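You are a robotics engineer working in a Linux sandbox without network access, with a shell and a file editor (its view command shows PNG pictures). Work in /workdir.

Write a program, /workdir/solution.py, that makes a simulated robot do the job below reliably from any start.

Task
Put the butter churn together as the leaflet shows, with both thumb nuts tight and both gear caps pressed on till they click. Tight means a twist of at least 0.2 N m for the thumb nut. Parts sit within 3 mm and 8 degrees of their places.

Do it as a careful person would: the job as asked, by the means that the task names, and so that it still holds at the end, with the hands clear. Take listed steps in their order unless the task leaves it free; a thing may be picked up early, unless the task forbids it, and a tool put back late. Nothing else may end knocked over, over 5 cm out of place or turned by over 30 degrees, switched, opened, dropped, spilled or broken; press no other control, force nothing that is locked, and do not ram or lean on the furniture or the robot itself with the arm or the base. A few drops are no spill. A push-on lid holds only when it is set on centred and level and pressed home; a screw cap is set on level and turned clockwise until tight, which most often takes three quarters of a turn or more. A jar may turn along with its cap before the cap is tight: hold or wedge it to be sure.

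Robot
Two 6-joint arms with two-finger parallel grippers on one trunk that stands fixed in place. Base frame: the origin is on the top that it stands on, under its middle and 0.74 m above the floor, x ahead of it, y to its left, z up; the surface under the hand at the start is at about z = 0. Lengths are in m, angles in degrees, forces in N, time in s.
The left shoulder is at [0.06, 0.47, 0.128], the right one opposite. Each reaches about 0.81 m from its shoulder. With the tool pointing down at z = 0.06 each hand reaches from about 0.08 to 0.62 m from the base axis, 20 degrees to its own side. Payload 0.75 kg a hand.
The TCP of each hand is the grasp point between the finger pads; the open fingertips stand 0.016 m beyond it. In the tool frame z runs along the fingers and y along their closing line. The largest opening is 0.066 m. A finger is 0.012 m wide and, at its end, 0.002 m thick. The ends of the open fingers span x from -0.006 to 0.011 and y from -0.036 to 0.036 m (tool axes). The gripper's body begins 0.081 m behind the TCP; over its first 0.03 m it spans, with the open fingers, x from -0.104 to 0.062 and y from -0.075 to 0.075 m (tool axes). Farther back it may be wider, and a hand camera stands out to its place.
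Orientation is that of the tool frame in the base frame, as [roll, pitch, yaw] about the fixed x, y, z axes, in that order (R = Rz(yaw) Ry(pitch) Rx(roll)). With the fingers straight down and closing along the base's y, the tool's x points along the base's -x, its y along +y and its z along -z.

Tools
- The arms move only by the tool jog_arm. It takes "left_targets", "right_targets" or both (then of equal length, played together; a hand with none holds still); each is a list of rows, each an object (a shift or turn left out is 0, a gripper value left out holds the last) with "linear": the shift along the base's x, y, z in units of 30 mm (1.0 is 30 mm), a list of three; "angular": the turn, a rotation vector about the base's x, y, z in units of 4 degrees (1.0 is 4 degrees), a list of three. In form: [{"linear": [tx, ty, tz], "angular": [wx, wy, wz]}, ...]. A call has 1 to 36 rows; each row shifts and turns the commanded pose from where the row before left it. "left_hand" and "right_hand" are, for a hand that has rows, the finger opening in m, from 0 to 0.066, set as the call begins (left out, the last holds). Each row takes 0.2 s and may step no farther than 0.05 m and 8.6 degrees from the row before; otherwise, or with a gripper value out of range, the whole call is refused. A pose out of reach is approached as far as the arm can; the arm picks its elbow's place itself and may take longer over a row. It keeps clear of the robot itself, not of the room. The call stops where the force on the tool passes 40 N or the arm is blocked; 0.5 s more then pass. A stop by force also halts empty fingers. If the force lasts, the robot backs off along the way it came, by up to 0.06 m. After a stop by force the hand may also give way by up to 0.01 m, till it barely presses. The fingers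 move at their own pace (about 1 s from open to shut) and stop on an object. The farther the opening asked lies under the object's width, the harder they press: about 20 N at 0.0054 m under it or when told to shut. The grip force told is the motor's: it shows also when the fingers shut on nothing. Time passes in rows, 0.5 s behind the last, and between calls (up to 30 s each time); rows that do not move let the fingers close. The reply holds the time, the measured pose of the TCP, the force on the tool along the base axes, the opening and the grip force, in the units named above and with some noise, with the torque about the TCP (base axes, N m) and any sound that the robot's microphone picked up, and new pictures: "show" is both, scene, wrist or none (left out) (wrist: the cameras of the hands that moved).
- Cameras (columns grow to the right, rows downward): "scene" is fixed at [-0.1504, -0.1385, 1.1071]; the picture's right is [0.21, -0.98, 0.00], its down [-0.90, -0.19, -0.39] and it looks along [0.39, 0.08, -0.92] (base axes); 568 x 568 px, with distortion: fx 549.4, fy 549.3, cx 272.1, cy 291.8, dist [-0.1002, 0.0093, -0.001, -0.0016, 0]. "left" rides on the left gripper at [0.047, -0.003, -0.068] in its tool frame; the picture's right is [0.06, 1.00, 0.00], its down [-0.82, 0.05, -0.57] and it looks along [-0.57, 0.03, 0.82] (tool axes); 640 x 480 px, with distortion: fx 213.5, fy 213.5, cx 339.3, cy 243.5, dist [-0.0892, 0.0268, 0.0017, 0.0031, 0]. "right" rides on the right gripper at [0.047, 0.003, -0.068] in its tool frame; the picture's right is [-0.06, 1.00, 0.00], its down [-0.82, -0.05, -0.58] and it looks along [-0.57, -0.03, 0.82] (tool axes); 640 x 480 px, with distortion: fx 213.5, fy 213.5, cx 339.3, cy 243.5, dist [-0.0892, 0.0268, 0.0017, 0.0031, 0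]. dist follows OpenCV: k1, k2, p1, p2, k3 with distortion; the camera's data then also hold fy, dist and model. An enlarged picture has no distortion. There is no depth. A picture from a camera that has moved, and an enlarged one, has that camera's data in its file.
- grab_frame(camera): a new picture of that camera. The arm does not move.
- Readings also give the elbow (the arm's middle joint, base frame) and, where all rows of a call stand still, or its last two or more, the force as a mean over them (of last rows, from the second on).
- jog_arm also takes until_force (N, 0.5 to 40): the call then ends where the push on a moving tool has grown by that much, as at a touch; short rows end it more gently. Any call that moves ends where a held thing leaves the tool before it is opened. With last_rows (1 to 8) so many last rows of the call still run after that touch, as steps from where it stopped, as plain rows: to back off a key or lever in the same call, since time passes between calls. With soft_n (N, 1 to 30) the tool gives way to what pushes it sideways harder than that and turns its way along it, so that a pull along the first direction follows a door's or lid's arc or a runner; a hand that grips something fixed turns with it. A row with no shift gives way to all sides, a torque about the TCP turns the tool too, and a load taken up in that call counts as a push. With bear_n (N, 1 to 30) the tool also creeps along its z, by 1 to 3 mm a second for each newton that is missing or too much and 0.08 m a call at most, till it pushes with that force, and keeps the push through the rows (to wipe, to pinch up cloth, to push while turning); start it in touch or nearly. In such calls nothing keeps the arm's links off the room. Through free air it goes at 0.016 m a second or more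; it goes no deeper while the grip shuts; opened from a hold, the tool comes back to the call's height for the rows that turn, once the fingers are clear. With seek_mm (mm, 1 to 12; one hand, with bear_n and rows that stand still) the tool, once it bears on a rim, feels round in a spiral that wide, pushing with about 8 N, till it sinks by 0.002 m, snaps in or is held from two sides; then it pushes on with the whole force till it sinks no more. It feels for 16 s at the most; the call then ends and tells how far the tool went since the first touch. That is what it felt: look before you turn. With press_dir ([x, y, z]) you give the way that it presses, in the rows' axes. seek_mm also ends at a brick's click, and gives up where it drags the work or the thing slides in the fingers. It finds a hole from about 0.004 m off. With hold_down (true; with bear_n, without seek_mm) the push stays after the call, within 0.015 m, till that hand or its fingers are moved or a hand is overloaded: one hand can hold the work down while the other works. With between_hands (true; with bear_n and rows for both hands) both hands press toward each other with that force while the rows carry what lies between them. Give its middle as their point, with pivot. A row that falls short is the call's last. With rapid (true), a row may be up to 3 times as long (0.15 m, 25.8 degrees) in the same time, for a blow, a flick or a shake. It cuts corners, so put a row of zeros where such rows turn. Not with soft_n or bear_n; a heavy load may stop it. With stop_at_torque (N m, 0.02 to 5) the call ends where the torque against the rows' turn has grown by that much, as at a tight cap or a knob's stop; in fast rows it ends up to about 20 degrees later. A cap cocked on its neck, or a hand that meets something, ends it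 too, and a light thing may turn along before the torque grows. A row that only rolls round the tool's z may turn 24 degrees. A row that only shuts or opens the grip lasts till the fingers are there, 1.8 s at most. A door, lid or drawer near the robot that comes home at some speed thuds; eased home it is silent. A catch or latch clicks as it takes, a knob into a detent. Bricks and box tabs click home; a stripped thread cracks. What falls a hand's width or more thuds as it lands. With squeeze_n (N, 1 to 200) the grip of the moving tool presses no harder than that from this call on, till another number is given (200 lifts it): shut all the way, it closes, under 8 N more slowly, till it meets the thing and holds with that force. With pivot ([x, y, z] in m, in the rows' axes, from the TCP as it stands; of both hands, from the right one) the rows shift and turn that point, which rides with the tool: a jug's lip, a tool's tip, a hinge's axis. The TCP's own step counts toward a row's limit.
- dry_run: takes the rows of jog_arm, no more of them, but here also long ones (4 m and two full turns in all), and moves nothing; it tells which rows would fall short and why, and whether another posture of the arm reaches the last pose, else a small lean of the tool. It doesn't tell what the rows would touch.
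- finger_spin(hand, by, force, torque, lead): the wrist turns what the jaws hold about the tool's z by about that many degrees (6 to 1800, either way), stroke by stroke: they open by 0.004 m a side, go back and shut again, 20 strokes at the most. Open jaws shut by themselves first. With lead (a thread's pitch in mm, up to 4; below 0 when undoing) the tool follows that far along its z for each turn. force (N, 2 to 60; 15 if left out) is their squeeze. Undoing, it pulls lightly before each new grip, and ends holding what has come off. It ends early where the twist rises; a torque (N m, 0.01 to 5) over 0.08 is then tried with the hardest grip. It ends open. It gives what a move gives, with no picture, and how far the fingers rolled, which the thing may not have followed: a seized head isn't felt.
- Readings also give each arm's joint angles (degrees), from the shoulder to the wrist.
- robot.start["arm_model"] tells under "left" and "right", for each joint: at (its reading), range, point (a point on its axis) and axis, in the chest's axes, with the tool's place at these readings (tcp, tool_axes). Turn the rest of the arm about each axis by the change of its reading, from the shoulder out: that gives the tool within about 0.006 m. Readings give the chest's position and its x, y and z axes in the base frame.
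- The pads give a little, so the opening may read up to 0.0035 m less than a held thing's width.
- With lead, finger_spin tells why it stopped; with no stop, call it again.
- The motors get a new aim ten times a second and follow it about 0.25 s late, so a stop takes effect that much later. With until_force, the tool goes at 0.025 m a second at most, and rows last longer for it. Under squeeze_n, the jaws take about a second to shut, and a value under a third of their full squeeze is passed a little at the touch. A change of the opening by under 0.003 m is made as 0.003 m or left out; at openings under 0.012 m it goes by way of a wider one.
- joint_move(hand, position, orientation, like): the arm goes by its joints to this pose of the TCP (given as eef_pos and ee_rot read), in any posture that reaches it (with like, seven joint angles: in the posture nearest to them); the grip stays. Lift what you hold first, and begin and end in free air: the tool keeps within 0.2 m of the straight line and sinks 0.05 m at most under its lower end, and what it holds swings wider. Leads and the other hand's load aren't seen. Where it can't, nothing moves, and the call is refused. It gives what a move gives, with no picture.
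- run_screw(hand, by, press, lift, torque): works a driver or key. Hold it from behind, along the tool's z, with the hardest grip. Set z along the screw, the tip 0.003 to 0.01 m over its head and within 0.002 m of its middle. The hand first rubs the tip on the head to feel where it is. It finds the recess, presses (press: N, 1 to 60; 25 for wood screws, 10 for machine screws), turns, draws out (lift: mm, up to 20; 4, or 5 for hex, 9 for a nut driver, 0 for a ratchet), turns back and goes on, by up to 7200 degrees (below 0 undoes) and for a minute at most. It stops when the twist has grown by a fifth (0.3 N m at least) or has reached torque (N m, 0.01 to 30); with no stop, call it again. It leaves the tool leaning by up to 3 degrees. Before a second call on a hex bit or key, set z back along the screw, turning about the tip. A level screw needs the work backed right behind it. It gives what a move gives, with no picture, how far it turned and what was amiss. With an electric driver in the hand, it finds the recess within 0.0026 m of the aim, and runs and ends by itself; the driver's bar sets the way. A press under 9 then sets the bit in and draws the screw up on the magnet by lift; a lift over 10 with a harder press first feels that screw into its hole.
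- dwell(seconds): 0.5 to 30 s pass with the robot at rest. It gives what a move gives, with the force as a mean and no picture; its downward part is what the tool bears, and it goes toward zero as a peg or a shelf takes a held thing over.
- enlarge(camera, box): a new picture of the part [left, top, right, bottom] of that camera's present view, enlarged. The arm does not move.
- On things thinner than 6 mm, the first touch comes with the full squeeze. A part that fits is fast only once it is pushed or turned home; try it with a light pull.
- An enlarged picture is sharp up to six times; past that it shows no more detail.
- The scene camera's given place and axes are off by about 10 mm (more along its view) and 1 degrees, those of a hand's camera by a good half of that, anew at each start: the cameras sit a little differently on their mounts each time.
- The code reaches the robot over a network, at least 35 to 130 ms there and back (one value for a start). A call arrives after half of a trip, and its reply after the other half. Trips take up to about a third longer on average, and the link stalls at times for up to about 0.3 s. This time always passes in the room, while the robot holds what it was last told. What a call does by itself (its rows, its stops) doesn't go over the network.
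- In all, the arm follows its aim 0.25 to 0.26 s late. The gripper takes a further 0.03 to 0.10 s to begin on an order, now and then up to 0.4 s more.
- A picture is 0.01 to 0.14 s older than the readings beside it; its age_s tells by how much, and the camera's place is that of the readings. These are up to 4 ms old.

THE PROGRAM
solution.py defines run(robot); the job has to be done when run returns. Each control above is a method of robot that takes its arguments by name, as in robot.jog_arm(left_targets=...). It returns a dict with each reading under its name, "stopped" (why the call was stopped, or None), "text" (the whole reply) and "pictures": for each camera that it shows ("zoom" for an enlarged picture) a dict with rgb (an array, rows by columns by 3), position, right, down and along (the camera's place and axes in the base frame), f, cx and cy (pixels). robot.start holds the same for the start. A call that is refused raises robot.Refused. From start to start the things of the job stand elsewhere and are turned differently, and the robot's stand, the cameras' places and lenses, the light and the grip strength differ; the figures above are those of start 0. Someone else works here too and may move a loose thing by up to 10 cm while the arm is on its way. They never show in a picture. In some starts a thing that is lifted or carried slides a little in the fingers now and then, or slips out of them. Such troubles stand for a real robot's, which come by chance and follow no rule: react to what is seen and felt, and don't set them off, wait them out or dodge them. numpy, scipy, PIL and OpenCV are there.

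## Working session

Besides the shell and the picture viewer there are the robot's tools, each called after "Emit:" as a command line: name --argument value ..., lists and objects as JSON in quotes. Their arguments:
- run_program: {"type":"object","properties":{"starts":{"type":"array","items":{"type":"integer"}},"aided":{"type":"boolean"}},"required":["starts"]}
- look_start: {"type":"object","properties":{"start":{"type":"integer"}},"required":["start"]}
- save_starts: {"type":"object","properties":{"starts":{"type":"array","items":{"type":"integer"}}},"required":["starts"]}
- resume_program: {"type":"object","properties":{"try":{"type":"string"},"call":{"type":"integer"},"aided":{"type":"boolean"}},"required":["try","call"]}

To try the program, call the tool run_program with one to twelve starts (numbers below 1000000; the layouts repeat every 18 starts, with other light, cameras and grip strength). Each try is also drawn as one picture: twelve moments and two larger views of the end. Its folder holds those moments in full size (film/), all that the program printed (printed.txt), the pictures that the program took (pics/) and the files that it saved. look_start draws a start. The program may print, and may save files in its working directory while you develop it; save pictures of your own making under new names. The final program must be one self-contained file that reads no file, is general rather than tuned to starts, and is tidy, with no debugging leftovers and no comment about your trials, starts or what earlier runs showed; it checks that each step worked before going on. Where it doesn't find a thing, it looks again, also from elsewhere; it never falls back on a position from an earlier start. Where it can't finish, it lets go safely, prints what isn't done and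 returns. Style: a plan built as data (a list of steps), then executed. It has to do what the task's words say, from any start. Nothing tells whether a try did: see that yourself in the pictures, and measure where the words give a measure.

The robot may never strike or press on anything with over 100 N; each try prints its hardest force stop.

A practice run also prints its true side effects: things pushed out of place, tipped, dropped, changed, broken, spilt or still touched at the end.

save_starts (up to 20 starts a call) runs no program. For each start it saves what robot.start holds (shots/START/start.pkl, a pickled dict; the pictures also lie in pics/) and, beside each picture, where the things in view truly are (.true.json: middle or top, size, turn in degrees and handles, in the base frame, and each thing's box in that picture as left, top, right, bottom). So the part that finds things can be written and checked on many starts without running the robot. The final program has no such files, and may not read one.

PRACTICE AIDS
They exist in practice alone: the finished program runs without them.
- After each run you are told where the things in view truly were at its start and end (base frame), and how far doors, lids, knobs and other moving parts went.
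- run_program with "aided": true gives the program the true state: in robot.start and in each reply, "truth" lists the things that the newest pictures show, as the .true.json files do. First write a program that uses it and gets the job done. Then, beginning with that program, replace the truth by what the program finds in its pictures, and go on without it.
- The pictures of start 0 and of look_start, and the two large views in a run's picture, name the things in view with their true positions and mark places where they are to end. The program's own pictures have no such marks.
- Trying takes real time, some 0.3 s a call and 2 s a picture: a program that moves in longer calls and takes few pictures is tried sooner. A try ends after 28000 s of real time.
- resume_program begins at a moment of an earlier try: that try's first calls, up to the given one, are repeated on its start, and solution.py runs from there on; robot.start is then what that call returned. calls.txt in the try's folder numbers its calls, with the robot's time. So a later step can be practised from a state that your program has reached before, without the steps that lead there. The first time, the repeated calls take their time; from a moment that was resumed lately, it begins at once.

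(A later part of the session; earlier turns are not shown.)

```bash
cd /workdir; cat src/50_calibrate.py src/60_scene.py src/70_measure.py
```

```text
# ---------------------------------------------------------------- calibration

class Map:
    """A grid over the table's top."""

    def __init__(self, low, high, pitch):
        self.low, self.pitch = np.array(low, float), pitch
        self.points = np.stack(np.meshgrid(*(np.arange(a, b, pitch) for a, b in zip(low, high)), indexing="ij"), -1)

    def sample(self, view, image, height):
        """The image laid out on the grid at that height, and where the view really shows it."""
        points = np.dstack([self.points, np.full(self.points.shape[:2], height)])
        pixels = view.project(points).astype(np.float32)
        ahead = unit(points - view.eye) @ view.frame[:3, 2] > 0.5
        free = cv2.remap(view.free, pixels, None, cv2.INTER_NEAREST) > 0
        return cv2.remap(image, pixels, None, cv2.INTER_LINEAR), ahead & free

    def stencil(self, shape, reach):
        """A function of x and y, sampled at this grid's pitch."""
        steps = np.arange(-(reach // self.pitch), reach // self.pitch + 1) * self.pitch
        return shape(np.stack(np.meshgrid(steps, steps, indexing="ij"), -1)).astype(np.float32)


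def locate_camera(arm):
    """Finds how the camera sits on the hand from its view of the fingers."""
    view = arm.picture(apply(arm.tool, (5, 0, 0)), 48)
    view.frame, view.screens = arm.told_mount, []
    edges = finger_edges(arm.opening)
    guesses = [np.eye(4)] + [place for _, place in slide(view, edges, np.eye(4), 12, keep=2)]
    best = max((fit([view], edges, guess, firmness(8, 8, 3, 3), (24, 14, 9, 6, 4, 3, 2)) for guess in guesses),
               key=lambda found: found.score)
    if best.score > arm.mount_score:
        arm.mount, arm.mount_score = inverse(best.place) @ arm.told_mount, best.score


def board_view(view):
    """The view with the boards in white on black; the red lid counts as hiding them."""
    image = view.blurred(1.0)
    red, green, blue = np.moveaxis(image, 2, 0)
    light = image.mean(2)
    mask = (light < 0.6 * np.percentile(light[view.free > 0], 75)) & (red > 1.12 * green) & (red > 1.2 * blue)
    mask = cv2.morphologyEx(mask.astype(np.uint8), cv2.MORPH_OPEN, np.ones((5, 5)))
    mask = cv2.morphologyEx(mask, cv2.MORPH_CLOSE, np.ones((9, 9)))
    result = copy(view)
    result.rgb = np.dstack([200 * mask] * 3)
    result.free = view.free * cv2.erode((red < 2.5 * green + 15).astype(np.uint8), np.ones((13, 13)))
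    return result


def guess_boards(views):
    """The two boards' rough places: the dasher board is the one farther left."""
    table = Map((20, -760), (600, 600), 8)
    votes, looks = np.zeros((2, *table.points.shape[:2]), np.float32)
    for view in views:
        mask, seen = table.sample(view, view.rgb[..., 0], BOARD_HEIGHT)
        votes += seen * (mask / 100 - 1)
        looks += seen
    scores = {}
    for spin in range(-130, -49, 5):
        def square(points):
            reach = np.abs(points @ turn(Z, spin)[:2, :2]).max(-1)
            return (reach < 120) - 1.0 * ((reach > 140) & (reach < 165))
        scores[spin] = cv2.filter2D(votes / (looks + 0.5), -1, table.stencil(square, 240), borderType=cv2.BORDER_CONSTANT)
    spins, scores = list(scores), np.array(list(scores.values()))
    places = []
    for _ in BOARDS:
        spin, *cell = np.unravel_index(scores.argmax(), scores.shape)
        middle = table.points[tuple(cell)]
        places.append(shift(*middle) @ turn(Z, spins[spin]))
        scores[:, np.linalg.norm(table.points - middle, axis=2) < 250] = -np.inf
    return dict(zip(BOARDS, sorted(places, key=lambda place: -place[1, 3])))


def calibrate(arms, views):
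    """Finds the offsets of both arms' joints together with the boards' places, so that the
    boards' edges fit in all views. Gives those places and how well they fit."""
    masks = [board_view(view) for view in views]
    guesses = guess_boards(masks)
    spread = np.r_[[1.5, 0.7, 0.7, 3, 1.5, 3, 0.3, 0.3, 0.3, 0.15, 0.15, 0.15] * 2, [40, 40, 8] * 2]

    def arrange(values):
        for arm, own in zip(arms, values[:24].reshape(2, 12)):
            arm.offsets, arm.flange = own[:6], pose(own[6:9], rotation(np.radians(own[9:])))
        boards = [guess @ shift(x, y) @ turn(Z, spin) for guess, (x, y, spin) in zip(guesses.values(), values[24:].reshape(2, 3))]
        return boards, [view.arm.true(view.reading) @ view.arm.mount for view in views]

    values = np.zeros(len(spread))
    for reach in (40, 40, 28, 20, 14, 14, 10, 10, 8, 6, 5, 4, 3, 3, 2.5, 2.5):
        nudged = [arrange(values + step) for step in 1e-3 * np.eye(len(values))]
        boards, cameras = arrange(values)
        matrix, pull, scores = np.diag(spread ** -2.0), -values / spread ** 2, []
        for (i, view), (j, shape) in product(enumerate(masks if reach > 7 else views), enumerate(BOARDS.values())):
            view.frame = cameras[i]
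            trace = Trace(view, shape, boards[j], limit=200)
            if len(trace.points) < 10:
                continue
            width = 0.4 * reach
            gaps, trust, best = trace.search(reach).pulls(boards[j], width)
            slopes = trace.jacobian(boards[j]) @ np.array(
                [difference(boards[j], cameras[i] @ inverse(c[i]) @ b[j]) * 1e3 for b, c in nudged]).T
            weighted = slopes.T * trace.weight * trace.contour * trust / (9 * width ** 2)
            matrix, pull = matrix + weighted @ slopes, pull + weighted @ gaps
            scores.extend(best[trace.contour])
        values += np.linalg.solve(matrix, pull)
    boards, _ = arrange(values)
    for view in views:
        view.arm.posed(view)
    return dict(zip(BOARDS, boards)), float(np.mean(scores))


# ---------------------------------------------------------------- the table and the ways over it

@dataclass(eq=False)
class Thing:
    """A part. While an arm holds it, `grip` is its pose in that arm's tool frame and `origin` where it
    lay. It is `seen_by` the arm that has measured it since it was last touched, and `fitted` once
    it has been seen on its seat."""

    kind: Kind
    place: np.ndarray
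    grip: np.ndarray = None
    origin: np.ndarray = None
    fitted: bool = False
    seen_by: Arm = None
    tries: int = 0

    @property
    def middle(self):
        return apply(self.place, self.kind.middle)

    @property
    def tilt(self):
        return angle_between(self.place[:3, 2], Z)


def placed(frame, balls):
    return np.c_[apply(frame, balls[:, :3]), balls[:, 3]]


BOARD_BALLS = {name: shape.balls() for name, shape in BOARDS.items()}
BOARD_BALLS["dasher board"] = np.vstack([BOARD_BALLS["dasher board"], HOLDER_SHAPE.balls()])
LEAFLET_BALLS = np.array([(0.454 * up + 6, y, 0.891 * up, 8) for up in range(0, 300, 14) for y in range(-210, 211, 15)])
ROBOT_BALLS = np.array([(0, 0, z, 60 if z < 60 else 35) for z in range(0, 500, 20)]
                       + [(60 + x, side * 470 + y, z, 10) for side in (1, -1) for radius, z in ((98, 10), (60, 45), (60, 70))
                          for x, y in polar(radius, np.arange(0, 360, 8))])


class Scene:
    """What is known of the table: the fixed things, the parts and the arms."""

    def __init__(self, robot):
        self.robot = robot
        self.arms = [Arm(robot, "left"), Arm(robot, "right")]
        self.boards = {}
        self.clutter = np.zeros((0, 4))
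        self.things = []
        self.seated = {}
        self.false_hints = []
        self.misses = []
        self.surveys = 0

    def fitted(self, kind=None):
        return [thing for thing in self.things if thing.fitted and kind in (None, thing.kind)]

    def loose(self, kind):
        return [thing for thing in self.things if thing.kind is kind and thing not in self.seated.values()]

    def doubt(self, kind, arm, tool):
        """A cost for a grip that is like those that have failed."""
        return 4 * sum((other, hand) == (kind, arm) and twist(tried, tool) < 28 for other, hand, tried in self.misses)

    def obstacles(self, *without):
        balls = [ROBOT_BALLS, self.clutter] + [placed(place, BOARD_BALLS[name]) for name, place in self.boards.items()]
        return np.vstack(balls + [placed(thing.place, thing.kind.balls) for thing in self.things
                                  if thing.grip is None and thing not in without])

    def ground(self, points):
        """The height of the table, board or plate under the points."""
        heights = np.zeros(np.shape(points)[:-1])
        slabs = [(place, BOARD_SIZES[name], BOARD_HEIGHT) for name, place in self.boards.items()]
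        for place, size, top in slabs + [(stand.place, PLATE_SIZE, PLATE_TOP) for stand in self.fitted(STAND)]:
            heights[np.all(np.abs(apply(inverse(place), points)[..., :2]) < np.array(size) / 2, -1)] = top
        return heights

    def room(self, hulls, frame, obstacles):
        """How far those solids are from the nearest obstacle or from the ground."""
        corners = apply(frame, np.vstack([hull.corners for hull in hulls]))
        near = obstacles[np.all((obstacles[:, :3] > corners.min(0) - 70) & (obstacles[:, :3] < corners.max(0) + 70), 1)]
        local = apply(inverse(frame), near[:, :3])
        return min(np.min(corners[:, 2] - self.ground(corners)),
                   *(np.min(hull.distance(local) - near[:, 3], initial=40) for hull in hulls))

    def body_room(self, arm, tool, obstacles):
        upper, fore, _ = arm.linkage.frames(arm.angles(tool))
        tall = obstacles[obstacles[:, 2] > 90]
        return min(self.room(GRIPPER_BODY, tool, obstacles), *(self.room([ARM_LINK], link, tall) for link in (upper, fore)))

    def travel_room(self, arm, tool, obstacles):
        rooms = [self.body_room(arm, tool, obstacles), self.room(fingers(round(max(arm.opening, arm.jaws))), tool, obstacles)]
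        rooms += [self.room([arm.load.kind.hull], tool @ arm.load.grip, obstacles)] if arm.load else []
        return min(rooms)

    def route(self, arm, goal):
        """The lowest way to the goal that keeps clear of everything, as legs of joint angles."""
        obstacles = self.obstacles()
        ends = [arm.tool, goal]
        rooms = [self.travel_room(arm, end, obstacles) for end in ends]
        best, best_margin = None, -np.inf
        for height, inward in product((0, 80, 120, 160, 200, 240, 280, 310), (0, 90)):
            high = [arm.raised(end, height, inward) for end in ends]
            stops = [arm.angles(end) for end in (ends[0], *high, goal)]
            legs = [arm.sweep(first, last) for first, last in zip(stops, stops[1:]) if np.abs(last - first).max() > 0.01]
            margin = np.inf
            for angles in sum(legs, []):
                tool = arm.linkage.tool(angles + arm.offsets)
                needed = min(25, *(room + 0.2 * gap(tool, end) - 2 for room, end in zip(rooms, ends)))
                margin = min(margin, (self.travel_room(arm, tool, obstacles) - needed) / max(needed, 8))
                if margin < min(best_margin, 0):
                    break
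            if margin > best_margin:
                best, best_margin = legs, margin
            if margin >= 0:
                break
        if best_margin < -1:
            raise Setback(f"the {arm.name} arm has no free way")
        return best

    def travel(self, arm, goal, jaws=None):
        """Takes the arm to the goal, once the other arm is out of the way."""
        self.park(self.arms[arm is self.arms[0]])
        self.move(arm, goal, jaws)

    def move(self, arm, goal, jaws=None):
        if jaws is not None:
            arm.jaws = jaws
        for _ in range(3):
            arm.follow([arm.linkage.tool(angles) for leg in self.route(arm, goal) for angles in leg + leg[-1:]] or [arm.reading], jaws)
            if gap(arm.tool, goal) < 25 and twist(arm.tool, goal) < 8:
                return
        raise Setback(f"the {arm.name} arm did not get where it was going")

    def park(self, arm):
        goal = upright((240, np.sign(arm.linkage.shoulder[1]) * 540, 260))
        if gap(arm.tool, goal) > 30:
            self.move(arm, goal, 66)


# ---------------------------------------------------------------- close looks

CLOSE, FAR = (16, 10, 7, 5, 3), (6, 4, 3, 2.5, 2)


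def merit(found):
    return (found.score - 0.15) * found.count ** 0.4


def best_fit(views, shape, guesses, prior, reach, screens=(), reaches=CLOSE):
    """The best of the fits from each guess and from its likeliest shifts by up to `reach` mm."""
    starts = [(guess, guess) for guess in guesses if len(guesses) < 20]
    shifted = [(score, guess, place) for guess in guesses if reach for score, place in slide(views[0], shape, guess, reach, screens, keep=2)]
    starts += [entry[1:] for entry in sorted(shifted, key=lambda entry: -entry[0])[:24]]
    rough = [(fit(views, shape, place, prior, reaches[:2], screens, guess), guess) for guess, place in starts or [(guesses[0],) * 2]]
    rough.sort(key=lambda pair: -merit(pair[0]))
    fine = [fit(views, shape, found.place, prior, reaches[2:], screens, guess) for found, guess in rough[:5]]
    for found in fine:
        singles = [fit([view], shape, found.place, firmness(0.5, 0.5, 0.3, 0.3), reaches[2:], screens) for view in views]
        found.score = sum(single.score * single.count for single in singles) / (sum(single.count for single in singles) + 1e-9)
    return max(fine, key=merit)


def spun(kind, place):
    """The place, and those near it that a fit could not tell from it by itself."""
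    return [place @ turn(Z, spin) for spin in ((0, -kind.ripple / 3, kind.ripple / 3) if 0 < kind.ripple < 45 else (0,))]


def insight(view, shape, place, point, radius):
    """How much the shape's edges near that point tell of its position, as an information matrix."""
    trace = Trace(view, shape, place, limit=400)
    if not len(trace.points):
        return 1e-3 * np.eye(3)
    near = np.exp(-np.sum((apply(place, trace.points) - point) ** 2, 1) / radius ** 2)
    slopes = trace.jacobian(place)[:, :3]
    return (slopes.T * trace.weight * near) @ slopes + 1e-3 * np.eye(3)


def stereo(scene, arm, base, shape, place, points, radius):
    """Takes pictures of the shape round each of the points, from those two poses near `base` that
    tell most. The last ones taken come first."""
    obstacles, options = scene.obstacles(), []
    for offset in [(0, 0), *polar(22, np.arange(4) * 90), *polar(45, np.arange(8) * 45 + 22), *polar(75, np.arange(8) * 45)]:
        tools = (shift(*offset, up) @ base for up in (0, 20, 45, 80))
        tool = next((t for t in tools if arm.slack(t) > 2 and scene.travel_room(arm, t, obstacles) > 17), None)
        if tool is not None:
            options.append((tool, np.array([insight(arm.foreseen(tool), shape, place, point, 0.7 * radius) for point in points])))
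    pairs = sorted(combinations(options, 2), key=lambda two: np.einsum("kii->", np.linalg.inv(two[0][1] + two[1][1])))
    pair = next((two for two in pairs[:40] if all(arm.reaches(tool) for tool, _ in two)), None)
    if pair is None:
        raise Setback("there is no place to look from")
    views = []
    for tool, _ in sorted(pair, key=lambda option: -gap(option[0], base)):
        scene.travel(arm, tool)
        views += [arm.picture(point, radius) for point in points]
    return views[::-1]


def spins(kind):
    """Turns about the part's axis, so many that a fit from one of them finds the true one."""
    span = kind.period or kind.ripple
    return [turn(Z, spin) for spin in np.arange(0, span, np.clip(kind.ripple / 3, span / 32, 15))] if span else [np.eye(4)]


def tumbles(kind):
    """Turns to all the directions that the part's axis may have."""
    count = int(np.clip(0.12 * kind.size ** 2, 70, 400)) if kind.tumble > 45 else 170
    heights = 1 - 2 * (np.arange(count) + 0.5) / count
    directions = np.c_[polar(np.sqrt(1 - heights ** 2), 137.508 * np.arange(count)), heights]
    rolls = spins(kind)[:{GEAR: 3, NUT: 1, SHAFT: 1}.get(kind)]
    return [swing(Z, direction) @ roll for direction in directions if angle_between(direction, Z) < kind.tumble + 3 for roll in rolls]


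def find_pose(views, kind, middle, turns, reach, screens=(), reaches=CLOSE):
    """Finds how a part of that kind lies near that point."""
    guesses = [pose(middle) @ axes @ pose(-kind.middle) for axes in turns]
    found = best_fit(views, kind.shape, guesses, firmness(10, 10, 12, 8), reach, screens, reaches)
    return best_fit(views, kind.shape, [found.place @ spin for spin in spins(kind)] + spun(kind, found.place)[1:],
                    firmness(4, 4, 5, 5), 2 * (len(spins(kind)) > 15), screens, reaches)


def measure_loose(scene, arm, thing, base):
    """Finds how a loose part lies, and makes sure that it is the right part."""
    kind = thing.kind
    views = stereo(scene, arm, base, kind.shape, thing.place, [thing.middle], 1.15 * kind.size + 16)
    screens = [(other.kind.shape, other.place) for other in scene.fitted() if gap(other.place, thing.place) < 200]
    level = [*spins(kind), *[turn(X, 180)] * (kind.tumble == 180 and kind is not SHAFT)]
    found = max(best_fit(views, kind.shape, spun(kind, thing.place), firmness(10, 5, 8, 8), 18, screens),
                find_pose(views, kind, thing.middle, level, 18, screens), key=merit)
    if found.score < 0.55 or kind.size < 20 and angle_between(found.place[:3, 2], Z) > 4:
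        found = max(found, find_pose(views, kind, thing.middle, tumbles(kind), 18, screens), key=merit)
    middle = apply(found.place, kind.middle)
    rivals = [find_pose(views, other, middle, [pose(axes=found.place) @ spin for spin in spins(other)[:3]], 4, screens)
              for other in LOOKALIKES if kind in LOOKALIKES and other is not kind]
    twins = [other for other in scene.fitted(kind) if np.linalg.norm(other.middle - middle) < 8]
    if found.score < 0.4 or twins or any(rival.score > found.score + 0.05 for rival in rivals):
        scene.false_hints.append((kind, thing.middle))
        raise Lost(f"the {kind.name} is not where it was seen")
    thing.place, thing.seen_by = kind.alike(found.place, np.eye(4)), arm


def measure_load(arm):
    """Finds how the part sits in the fingers; False if it cannot be made out."""
    thing, kind = arm.load, arm.load.kind
    if arm.opening < min(kind.width, kind.height) - 5:
        arm.unload()
        raise Lost(f"the {kind.name} is not in the fingers")
    view = arm.picture(apply(arm.tool @ thing.grip, kind.middle), 1.3 * kind.size + 4)
    view.screens = [screen for screen in view.screens if screen[0] is not kind.shape]
    found = best_fit([view], kind.shape, spun(kind, view.tool @ thing.grip), firmness(2, 2, 4, 5), 6)
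    if found.score < 0.5:
        pivots = [pose(PAD) @ turn(Y, tip) @ pose(-PAD) for tip in (-32, -20, -10, 10, 20, 32)]
        found = max(found, best_fit([view], kind.shape, [view.tool @ pivot @ thing.grip for pivot in pivots],
                                    firmness(4, 4, 6, 6), 10), key=merit)
    if found.score > 0.3:
        thing.grip = inverse(view.tool) @ kind.alike(found.place, view.tool @ thing.grip)
    thing.place = view.tool @ thing.grip
    return found.score > 0.3


def churn_shape(scene):
    """All that is put together so far, in the stand's frame."""
    stand, *parts = scene.fitted()
    shape = STAND.shape
    for part in parts:
        within = inverse(stand.place) @ part.place
        shape = shape.joined(part.kind.shape, pose(within[:3, 3]) @ turn(Z, heading(within)))
    return shape


def measure_churn(scene, views, spin, reach, screens=()):
    """Finds the place of the stand with all that is on it; `spin` is how well its turn is known."""
    shape, place = churn_shape(scene), scene.fitted(STAND)[0].place
    level = pose(place[:3, 3]) @ turn(Z, heading(place))
    found = best_fit(views, shape, [level], firmness(reach / 2, 1.5, 0.05, spin), reach, screens)
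    if found.score < 0.36:
        wider = best_fit(views, shape, [level @ turn(Z, angle) for angle in range(-20, 21, 4)], firmness(10, 1.5, 0.05, 3), 30, screens)
        found = wider if wider.score > max(0.36, found.score + 0.05) else found
    if found.score < 0.29:
        raise Lost("the stand is not where it was")
    move_churn(scene, found.place)


def move_churn(scene, place):
    correction = place @ inverse(scene.fitted(STAND)[0].place)
    for thing in {*scene.fitted(), *scene.seated.values()}:
        thing.place = correction @ thing.place


def measure_fitted(scene, views, thing, guesses, prior, reach):
    screens = [(other.kind.shape, other.place) for other in scene.fitted() if other is not thing]
    return best_fit(views, thing.kind.shape, guesses, prior, reach, screens)
```

```bash
cd /workdir; cat src/72_search.py src/75_ways.py
```

```text
# ---------------------------------------------------------------- searching the table

LOOKOUTS = ((280, 620, 15), (300, 470, 0), (170, 330, 0), (330, 290, 45), (350, 100, -10), (200, 90, -50), (250, 260, -80))
LEFT_LIMIT = 535
HUES = {"red": (1.09, 0.05, 0.3), "green": (-0.85, -0.43, 0.3), "blue": (-0.46, 0.75, 0.25),
        "brass": (0.02, -0.5, 0.18), "white": (-0.14, 0.28, 0.1), "table": (0.03, 0.02, 0.13), "drab": (0.03, 0.02, 0.35)}


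def look_around(scene):
    """A round of pictures from both hands; each round is taken from somewhat other places."""
    dx, dy = polar(25 * (scene.surveys > 0), 137.5 * scene.surveys)
    swivel = 15 * ((scene.surveys + 1) % 3 - 1)
    scene.surveys += 1
    views = []
    for arm in scene.arms:
        scene.park(arm)
    for arm, side in zip(scene.arms, (1, -1)):
        for x, y, azimuth in LOOKOUTS:
            if arm.mount_score < 0.8:
                locate_camera(arm)
            scene.travel(arm, upright((x + dx, min(side * y + dy, LEFT_LIMIT), 255), side * azimuth + swivel), 66)
            views.append(arm.survey_picture())
    return views


def tones(scene, views):
    """For each view an image of redness, blueness and brightness, as compared with the table's."""
    sides = [place[1, 3] for place in scene.boards.values()]
    table = Map((100, min(sides) - 150), (460, max(sides) + 150), 8)
    bare = scene.ground(np.dstack([table.points, table.points[..., :1]])) == 0
    mixer = np.float32([[1, 0, 1 / 3], [-1, -1, 1 / 3], [0, 1, 1 / 3]])
    images = [np.log(view.blurred(0.6) + 8) @ mixer for view in views]
    samples = {arm: [] for arm in scene.arms}
    for view, image in zip(views, images):
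        flat, seen = table.sample(view, image, 0)
        samples[view.arm].append(flat[seen & bare])
    medians = {arm: np.median(np.vstack(found), 0) for arm, found in samples.items()}
    return [image - medians[view.arm] for view, image in zip(views, images)]


def on_feet(scene, points, margin):
    feet = [(arm.linkage.shoulder, 100) for arm in scene.arms] + [(0 * Z, 60)]
    return np.any([np.linalg.norm(points[..., :2] - foot[:2], axis=-1) < radius + margin for foot, radius in feet], 0)


class Chart(Map):
    """What a round of pictures shows at one height, seen from above: how much each spot has each
    hue and, as "wood", how much it stands out from its ground."""

    def __init__(self, scene, views, images, low, high, height):
        super().__init__(low, high, 2)
        self.height = height
        self.ground = scene.ground(np.dstack([self.points, self.points[..., :1]])).astype(np.float32)
        plain = cv2.morphologyEx(self.ground, cv2.MORPH_GRADIENT, np.ones((9, 9))) == 0
        self.cues, total = dict.fromkeys([*HUES, "wood"], 0), 0.02
        for view, image in zip(views, images):
            flat, seen = self.sample(view, image, height)
            redness, blueness, light = np.moveaxis(flat, 2, 0)
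            weight = seen / (1 + np.sum((self.points - view.eye[:2]) ** 2, 2, dtype=np.float32) / (view.eye[2] - height) ** 2) ** 3
            total += weight
            for hue, (red, blue, spread) in HUES.items():
                self.cues[hue] += weight * np.exp(-((redness - red) ** 2 + (blueness - blue) ** 2) / (2 * spread ** 2))
            board = self.ground == BOARD_HEIGHT
            for region in (seen & board, seen & ~board):
                light = light - region * (np.median(light[region]) if region.any() else 0)
            level = cv2.medianBlur(np.clip(128 + 100 * light * seen, 0, 255).astype(np.uint8), 35) / 100 - 1.28
            self.cues["wood"] += weight * np.where(plain, np.clip(np.abs(light - level) / 0.22 - 0.25, 0, 1), 0.15)
        self.cues = {name: np.float32(cue / total) for name, cue in self.cues.items()}
        self.cues["foreign"], dyed = (np.float32(1 - 0.02 / total - self.cues[hue]) for hue in ("table", "drab"))
        self.cues["brass"] += 0.4 * self.cues["white"]
        busy = ((dyed > 0.5) | (self.cues["wood"] > 0.5) & (self.ground == 0)) & ~on_feet(scene, self.points, 15)
        self.cloth = np.uint8(busy)
        for operation, size in ((cv2.MORPH_CLOSE, 13), (cv2.MORPH_OPEN, 21)):
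            self.cloth = cv2.morphologyEx(self.cloth, operation, cv2.getStructuringElement(cv2.MORPH_ELLIPSE, (size, size)))

    def match(self, cue, shape, reach):
        """How much more of the cue lies where the shape is 1 than where it is -1, for each spot."""
        stencil = self.stencil(shape, reach)
        stencil = np.where(stencil > 0, 1 / np.sum(stencil > 0), stencil / np.sum(stencil < 0))
        return cv2.filter2D(self.cues[cue], -1, stencil, borderType=cv2.BORDER_CONSTANT)

    def hints(self, kind):
        """Score, middle and turn of the spots that look like a part of that kind."""
        turns = {PADDLE: spins(kind), SHAFT: [turn(Z, spin) @ turn(Y, 90) for spin in range(0, 180, 9)]}.get(kind, [np.eye(4)])

        def outline(axes):
            def shape(points):
                local = apply(inverse(axes), np.c_[points.reshape(-1, 2), np.full(points[..., 0].size, -100)]) + kind.middle
                inside = kind.shape.hides(local, 1e6 * axes[2, :3]).reshape(points.shape[:2])
                away = cv2.distanceTransform(np.uint8(~inside), cv2.DIST_L2, 3) * self.pitch
                return inside - 1.0 * ((away > 5) & (away < 16))
            return shape

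        scores = np.array([self.match(kind.hue, outline(axes), int(kind.size) + 16) for axes in turns])
        best = scores.max(0)
        cells = np.argwhere((best == cv2.dilate(best, np.ones((13, 13)))) & (best > 0.1))
        heights = self.ground + (5 if kind is SHAFT else kind.height / 2) if self.height < 20 else 0 * best + self.height
        return [(best[i, j], np.r_[self.points[i, j], heights[i, j]], turns[scores[:, i, j].argmax()]) for i, j in cells]


def nearest_views(views, point, count=3):
    seeing = [view for view in views if view.shows(np.array([point]))[0]] or views
    return sorted(seeing, key=lambda view: np.linalg.norm(view.eye - point))[:count]


def find_stand(scene, views):
    """The stand is looked for where it was or, at first, between the boards."""
    if scene.fitted():
        guesses = [scene.fitted(STAND)[0].place @ turn(Z, spin) for spin in range(-30, 31, 6)]
    else:
        middle = np.mean([place[:3, 3] for place in scene.boards.values()], 0)
        guesses = [pose(middle) @ turn(Z, spin) for spin in range(-132, -45, 6)]
        scene.things.insert(0, Thing(STAND, guesses[0], fitted=True))
    near, shape, starts = nearest_views(views, guesses[0][:3, 3], 6), churn_shape(scene), []
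    for view in near:
        slid = sorted((hit for guess in guesses for hit in slide(view, shape, guess, 130)), key=lambda hit: -hit[0])
        starts += [shift(*view.on_level(view.project(apply(place, 20 * Z)), 20)[:2]) @ pose(axes=place) for _, place in slid[:3]]
    found = best_fit(near[:5], shape, starts + [guesses[len(guesses) // 2]], firmness(15, 1, 0.1, 5), 0, reaches=(10, 6, 4, 3, 2))
    if found.score < 0.25:
        raise Lost("the stand is not to be seen")
    move_churn(scene, found.place)


def find_leaflet(chart):
    """The place of the middle of the leaflet's foot."""
    def foot(spin):
        def shape(points):
            ahead, aside = np.moveaxis(points @ turn(Z, spin)[:2, :2], -1, 0)
            behind, within = (ahead > 4) & (ahead < 40), np.abs(aside) < 205
            return (behind & within) - 1.0 * (within & (ahead < -4) & (ahead > -40) | behind & (np.abs(np.abs(aside) - 270) < 50))
        return shape

    turns = range(-15, 16, 3)
    scores = np.array([chart.match("foreign", foot(spin), 330) for spin in turns]) * (chart.points[..., 0] > 400)
    spin, *cell = np.unravel_index(scores.argmax(), scores.shape)
    return shift(*chart.points[tuple(cell)] - [4, 0]) @ turn(Z, turns[spin])


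def out_of_bounds(scene, leaflet, points):
    """Which points lie on the robot's feet or behind the leaflet's foot."""
    ahead, aside, _ = apply(inverse(leaflet), points).T
    return (ahead > 0) & (np.abs(aside) < 260) | on_feet(scene, points, 5)


def find_clutter(scene, chart, leaflet):
    """Balls for the leaflet and for other large things that have no part in the job."""
    heights = np.minimum(3 * chart.pitch * cv2.distanceTransform(chart.cloth, cv2.DIST_L2, 3), 55)[::5, ::5]
    points = np.dstack([chart.points[::5, ::5], heights - 5])[heights > 0]
    keep = ~out_of_bounds(scene, leaflet, points)
    for thing in scene.things:
        keep &= np.linalg.norm((points - thing.middle)[:, :2], axis=1) > thing.kind.size + 25
    return np.vstack([placed(leaflet, LEAFLET_BALLS), np.c_[points[keep], np.full(keep.sum(), 5)]])


def find_parts(scene, views, charts, leaflet, wanted):
    """Puts a thing into the scene for each of the kinds, at its likeliest spot."""
    stand = scene.fitted(STAND)[0]
    cloth = cv2.blur(np.float32(charts[0].cloth), (35, 35))

    def credit(kind, score, middle):
        taken = [other for other in scene.things if (kind.hue in (other.kind.hue, "wood") or {kind, other.kind} <= {*LOOKALIKES, WHEEL})
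                 and np.linalg.norm(other.middle - middle) < (8 if other.fitted and middle[2] > 20 else other.kind.radius + 8)]
        bearing = kind is BUSHING and middle[2] < 110 and np.linalg.norm((middle - stand.middle)[:2]) < 62
        if taken or bearing or out_of_bounds(scene, leaflet, middle):
            return 0
        cell = tuple(np.clip((middle[:2] - charts[0].low) / charts[0].pitch, 0, np.array(cloth.shape) - 1).astype(int))
        amid_cloth = cloth[cell] ** 2 * (kind not in (LID, WHEEL) and middle[2] < 25)
        doubts = sum(other is kind and np.linalg.norm(point - middle) < 15 for other, point in scene.false_hints)
        return score * 0.3 ** (doubts + 3 * amid_cloth + (middle[2] > 25) / 3)

    def sightings(kind):
        hints = [hint for chart in (charts if kind.hue != "wood" else charts[:1]) for hint in chart.hints(kind)]
        if kind is SHAFT:
            hints.append((1, apply(scene.boards["dasher board"], (*HOLDER, HOLDER_FLOOR)) + kind.middle, np.eye(4)))
        rated = sorted(((credit(kind, *hint[:2]), *hint[1:]) for hint in hints), key=lambda hint: -hint[0])
        for rating, middle, axes in [hint for hint in rated[:7] if hint[0] > 0.05 * rated[0][0]]:
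            turns = [axes, axes @ turn(Y, 180)] if axes[2, 2] < 0.5 else [axes] if kind is PADDLE else spins(kind)
            guesses = [pose(middle) @ axes @ pose(-kind.middle) for axes in turns]
            found = best_fit(nearest_views(views, middle), kind.shape, guesses, firmness(5, 3, 3, 6), 8, reaches=FAR)
            yield np.log(found.score * rating + 1e-6), Thing(kind, found.place)

    def worth(choice):
        things = [thing for _, thing in choice if thing]
        clashes = sum(np.linalg.norm(a.middle - b.middle) < a.kind.radius + 4 for a, b in combinations(things, 2))
        return sum(value for value, _ in choice) - 100 * clashes

    for group in ((LID,), (WHEEL,), (CAP,), (SPACER,), LOOKALIKES, (SHAFT,), (PADDLE,)):
        seen = {kind: [*sightings(kind), (-20, None)] for kind in group if kind in wanted}
        choice = max(product(*(seen[kind] for kind in wanted if kind in group)), key=worth)
        scene.things += [thing for _, thing in choice if thing]


def study(scene, views, wanted):
    find_stand(scene, views)
    scene.things = [thing for thing in scene.things if thing.fitted or thing in scene.seated.values()]
    images = tones(scene, views)
    middle = scene.fitted(STAND)[0].middle[:2]
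    charts = [Chart(scene, views, images, (10, -830), (640, 830), 15)]
    if scene.surveys > 1:
        charts += [Chart(scene, views, images, middle - 130, middle + 130, height) for height in (32, 60, 85, 110, 135, 155)]
    leaflet = find_leaflet(charts[0])
    find_parts(scene, views, charts, leaflet, wanted)
    scene.clutter = find_clutter(scene, charts[0], leaflet)
    return charts, leaflet


def survey(scene, wanted):
    """Looks over the whole table for the boards, the stand, the leaflet and the wanted kinds of parts."""
    views = look_around(scene)
    boards, score = calibrate(scene.arms, views)
    if score < 0.3:
        raise Lost("the boards are not to be seen")
    scene.boards = boards
    study(scene, views, wanted)


# ---------------------------------------------------------------- choosing arm and grip

LEANS = (0, 10, -10, 20, -20, 30, -30, 40, -40, 50, -50, 70, -70, 90, -90, 110, -110, 135, -135)


@dataclass
class Way:
    """How a part is to be carried: `grip` is its pose in the tool frame, `end` where it is let go.
    That is its seat if the way is `direct`, or else a spot where it can be taken anew."""

    cost: float = np.inf
    arm: Arm = None
    grip: np.ndarray = None
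    jaws: float = 0.0
    end: np.ndarray = None
    direct: bool = False


def slant(tool):
    return angle_between(tool[:3, 2], -Z)


def laid(kind, spot, axes):
    """The part with those axes, resting on that spot."""
    x, y, _ = apply(axes, kind.middle)
    return pose(spot) @ shift(-x, -y, -apply(axes, kind.hull.corners)[:, 2].min()) @ axes


class Planner:
    """Weighs the ways to take a part and to put it somewhere."""

    def __init__(self, scene, thing):
        self.scene, self.thing, self.kind = scene, thing, thing.kind
        self.obstacles = scene.obstacles(thing)
        self.known = {}

    def strain(self, arm, tool, rise, jaws):
        """What it costs to come down to that pose from `rise` mm above: little where the arm is far
        from its limits and from all obstacles."""
        key = (arm.name, rise, jaws, *np.round(tool[:3] * [20, 20, 20, 1]).ravel())
            tools = tool, shift(z=rise) @ tool
            slack = min(map(arm.slack, tools))
            body = slack > 2 and min(self.scene.body_room(arm, end, self.obstacles) for end in tools)
            tips = body > 7 and self.scene.room(fingers(round(jaws)), tool, self.obstacles)
            twist = np.abs(arm.angles(tool)[[3, 5]]) @ [1 / 60, 1 / 120]
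            self.known[key] = 20 / slack + 30 / body + 3 / tips + twist + (slant(tool) / 20) ** 2 if tips > 0.8 else np.inf

    def best_pose(self, tools, rise, jaws):
        """The arm that gets to one of those poses most easily, and that pose."""
        options = [(self.strain(arm, tool, rise, jaws) + gap(arm.tool, tool) / 150, arm, tool)
                   for arm, tool in product(self.scene.arms, tools)]
        for cost, arm, tool in sorted(options, key=lambda option: option[0])[:20]:
            if cost < np.inf and arm.reaches(tool):
                return arm, tool
        raise Setback(f"no hand gets to the {self.kind.name}")

    def best_end(self, arm, grip, ends):
        """The cheapest of the ends, which come as cost, place and height of the approach."""
        back = inverse(grip)
        return min(((cost + self.strain(arm, end @ back, rise, self.kind.width + 8), end) for cost, end, rise in ends),
                   key=lambda pair: pair[0], default=(np.inf, None))

    def holds(self, start):
        """The tool poses that pinch the part in that place, each with the cost of its lean against
        the part's axis. The fingertips are kept off the ground."""
        kind = self.kind
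        tips = np.vstack(finger_points(FINGER_EDGE[1:4], kind.width))
        for lean, azimuth in product(LEANS, kind.azimuths):
            point = kind.grip + 3 * np.sin(np.radians(abs(lean))) * (abs(lean) < 60) * Z
            point[2] = point[2] if abs(lean) <= 90 else kind.height - point[2]
            tool = start @ upright(point, azimuth, lean) @ pose(-PAD)
            if slant(tool) < 56:
                corners = apply(tool, tips)
                lift = max(0, 1.2 - np.min(corners[:, 2] - self.scene.ground(corners)))
                if lift < apply(start, point)[2] - corners[:, 2].min() - 2.3:
                    yield (lean / 20) ** 2 + 2 * (lean < 0), shift(z=lift) @ tool

    def best_way(self, start, ends_for, limit=np.inf):
        """The cheapest way from that place to one of the ends that a grip allows."""
        scene, kind, best = self.scene, self.kind, Way(limit)
        own = placed(start, kind.balls)
        for (cost, tool), arm in product(sorted(self.holds(start), key=lambda hold: hold[0] + (slant(hold[1]) / 20) ** 2), scene.arms):
            if start is self.thing.place:
                cost += 2 * (self.thing.seen_by not in (arm, None)) + scene.doubt(kind, arm, tool)
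            if cost + (slant(tool) / 20) ** 2 + 3 > best.cost:
                continue
            strain, jaws = min((self.strain(arm, tool, 40, kind.width + play) + 30 / play, kind.width + play) for play in (16, 9))
            if cost + strain + 2 < best.cost and all(scene.room(fingers(round(jaws)), shift(z=up) @ tool, own) > 0.8 for up in (0, 6, 14)):
                grip = inverse(tool) @ start
                last, end = self.best_end(arm, grip, ends_for(grip))
                if cost + strain + last < best.cost and all(map(arm.reaches, (tool, shift(z=40) @ tool, end @ inverse(grip)))):
                    best = Way(cost + strain + last, arm, grip, jaws, end)
        return best

    def spots(self, seat):
        """Bare places on the table or a board, those best for a change of grip first."""
        scene, radius = self.scene, max(self.kind.radius, self.kind.height / 2)
        sides = [place[1, 3] for place in scene.boards.values()]
        points = Map((120, min(sides) - 60), (420, max(sides) + 60), 15).points.reshape(-1, 2)
        points = np.c_[points, scene.ground(np.c_[points, 0 * points[:, 0]])]
        tall = np.clip(self.obstacles[:, 2] - 30, 0, 100) * 0.4
        free = np.array([np.min(np.linalg.norm(self.obstacles[:, :2] - p[:2], axis=1) - self.obstacles[:, 3] - tall) for p in points])

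        def effort(*places):
            return np.min([np.max(np.broadcast_arrays(*(np.linalg.norm((p - arm.linkage.shoulder)[..., :2], axis=-1) + extra
                                                        for p, extra in places), 520), 0) for arm in scene.arms], 0)

        rating = (effort((self.thing.middle, 0), (points, 0)) + 2 * effort((points, 0), (seat[:3, 3], 30))
                  - np.minimum(free - radius, 45) + 0.05 * np.linalg.norm(points - self.thing.middle, axis=1))
        rating[(free < radius + 14) | (points[:, 2] > BOARD_HEIGHT)] = np.inf
        while np.isfinite(rating.min()):
            spot = points[rating.argmin()]
            rating[np.linalg.norm(points - spot, axis=1) < 40] = np.inf
            yield spot

    def rest(self, spot, seat):
        """How the part best waits on that spot: turned as on its seat or, the shaft, lying with its top toward the robot."""
        return laid(self.kind, spot, turn(Y, -90) if self.kind is SHAFT else turn(Z, heading(seat)))

    def ends_on(self, spot, seat, grip):
        """Ways to set the part down there: at its best rest or, where the grip forbids that, as nearly so as can be."""
        back, rest = inverse(grip), self.rest(spot, seat)
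        for tip in (0, 20, 40, 65, 90)[::-1 if self.kind is SHAFT else 1]:
            tipped = min((turn(back[:3, 1], sign * tip) for sign in (1, -1)), key=lambda axes: slant(axes @ back))
            if slant(tipped @ back) < 56:
                for spin in range(0, 360, 15):
                    end = laid(self.kind, spot, turn(Z, spin) @ tipped)
                    askew = angle_between(end[:3, 2], rest[:3, 2]) / 12, abs(wrapped(spin - heading(seat))) / 30
                    yield askew[0] ** 2 + askew[1] ** 2 * (self.kind.period == 360) + 5 * end[0, 2] * (tip > 45), end, 30
                if slant(tipped @ back) < 40:
                    break

    def plan(self, seat):
        """The best way to the seat, or to a spot from which the rest is easier."""
        start, place = self.thing.place, seat.place(self.scene)
        best = self.best_way(start, lambda grip: seat.ends(place))
        best.direct, total = True, best.cost - 8
        for spot in islice(self.spots(place), 4 * (best.cost > 18)):
            onward = self.best_way(self.rest(spot, place), lambda grip: seat.ends(place), total - 5)
            first = onward.arm and self.best_way(start, lambda grip: self.ends_on(spot, place, grip), total - onward.cost)
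            if first and first.arm:
                best, total = first, first.cost + onward.cost
        return best
```

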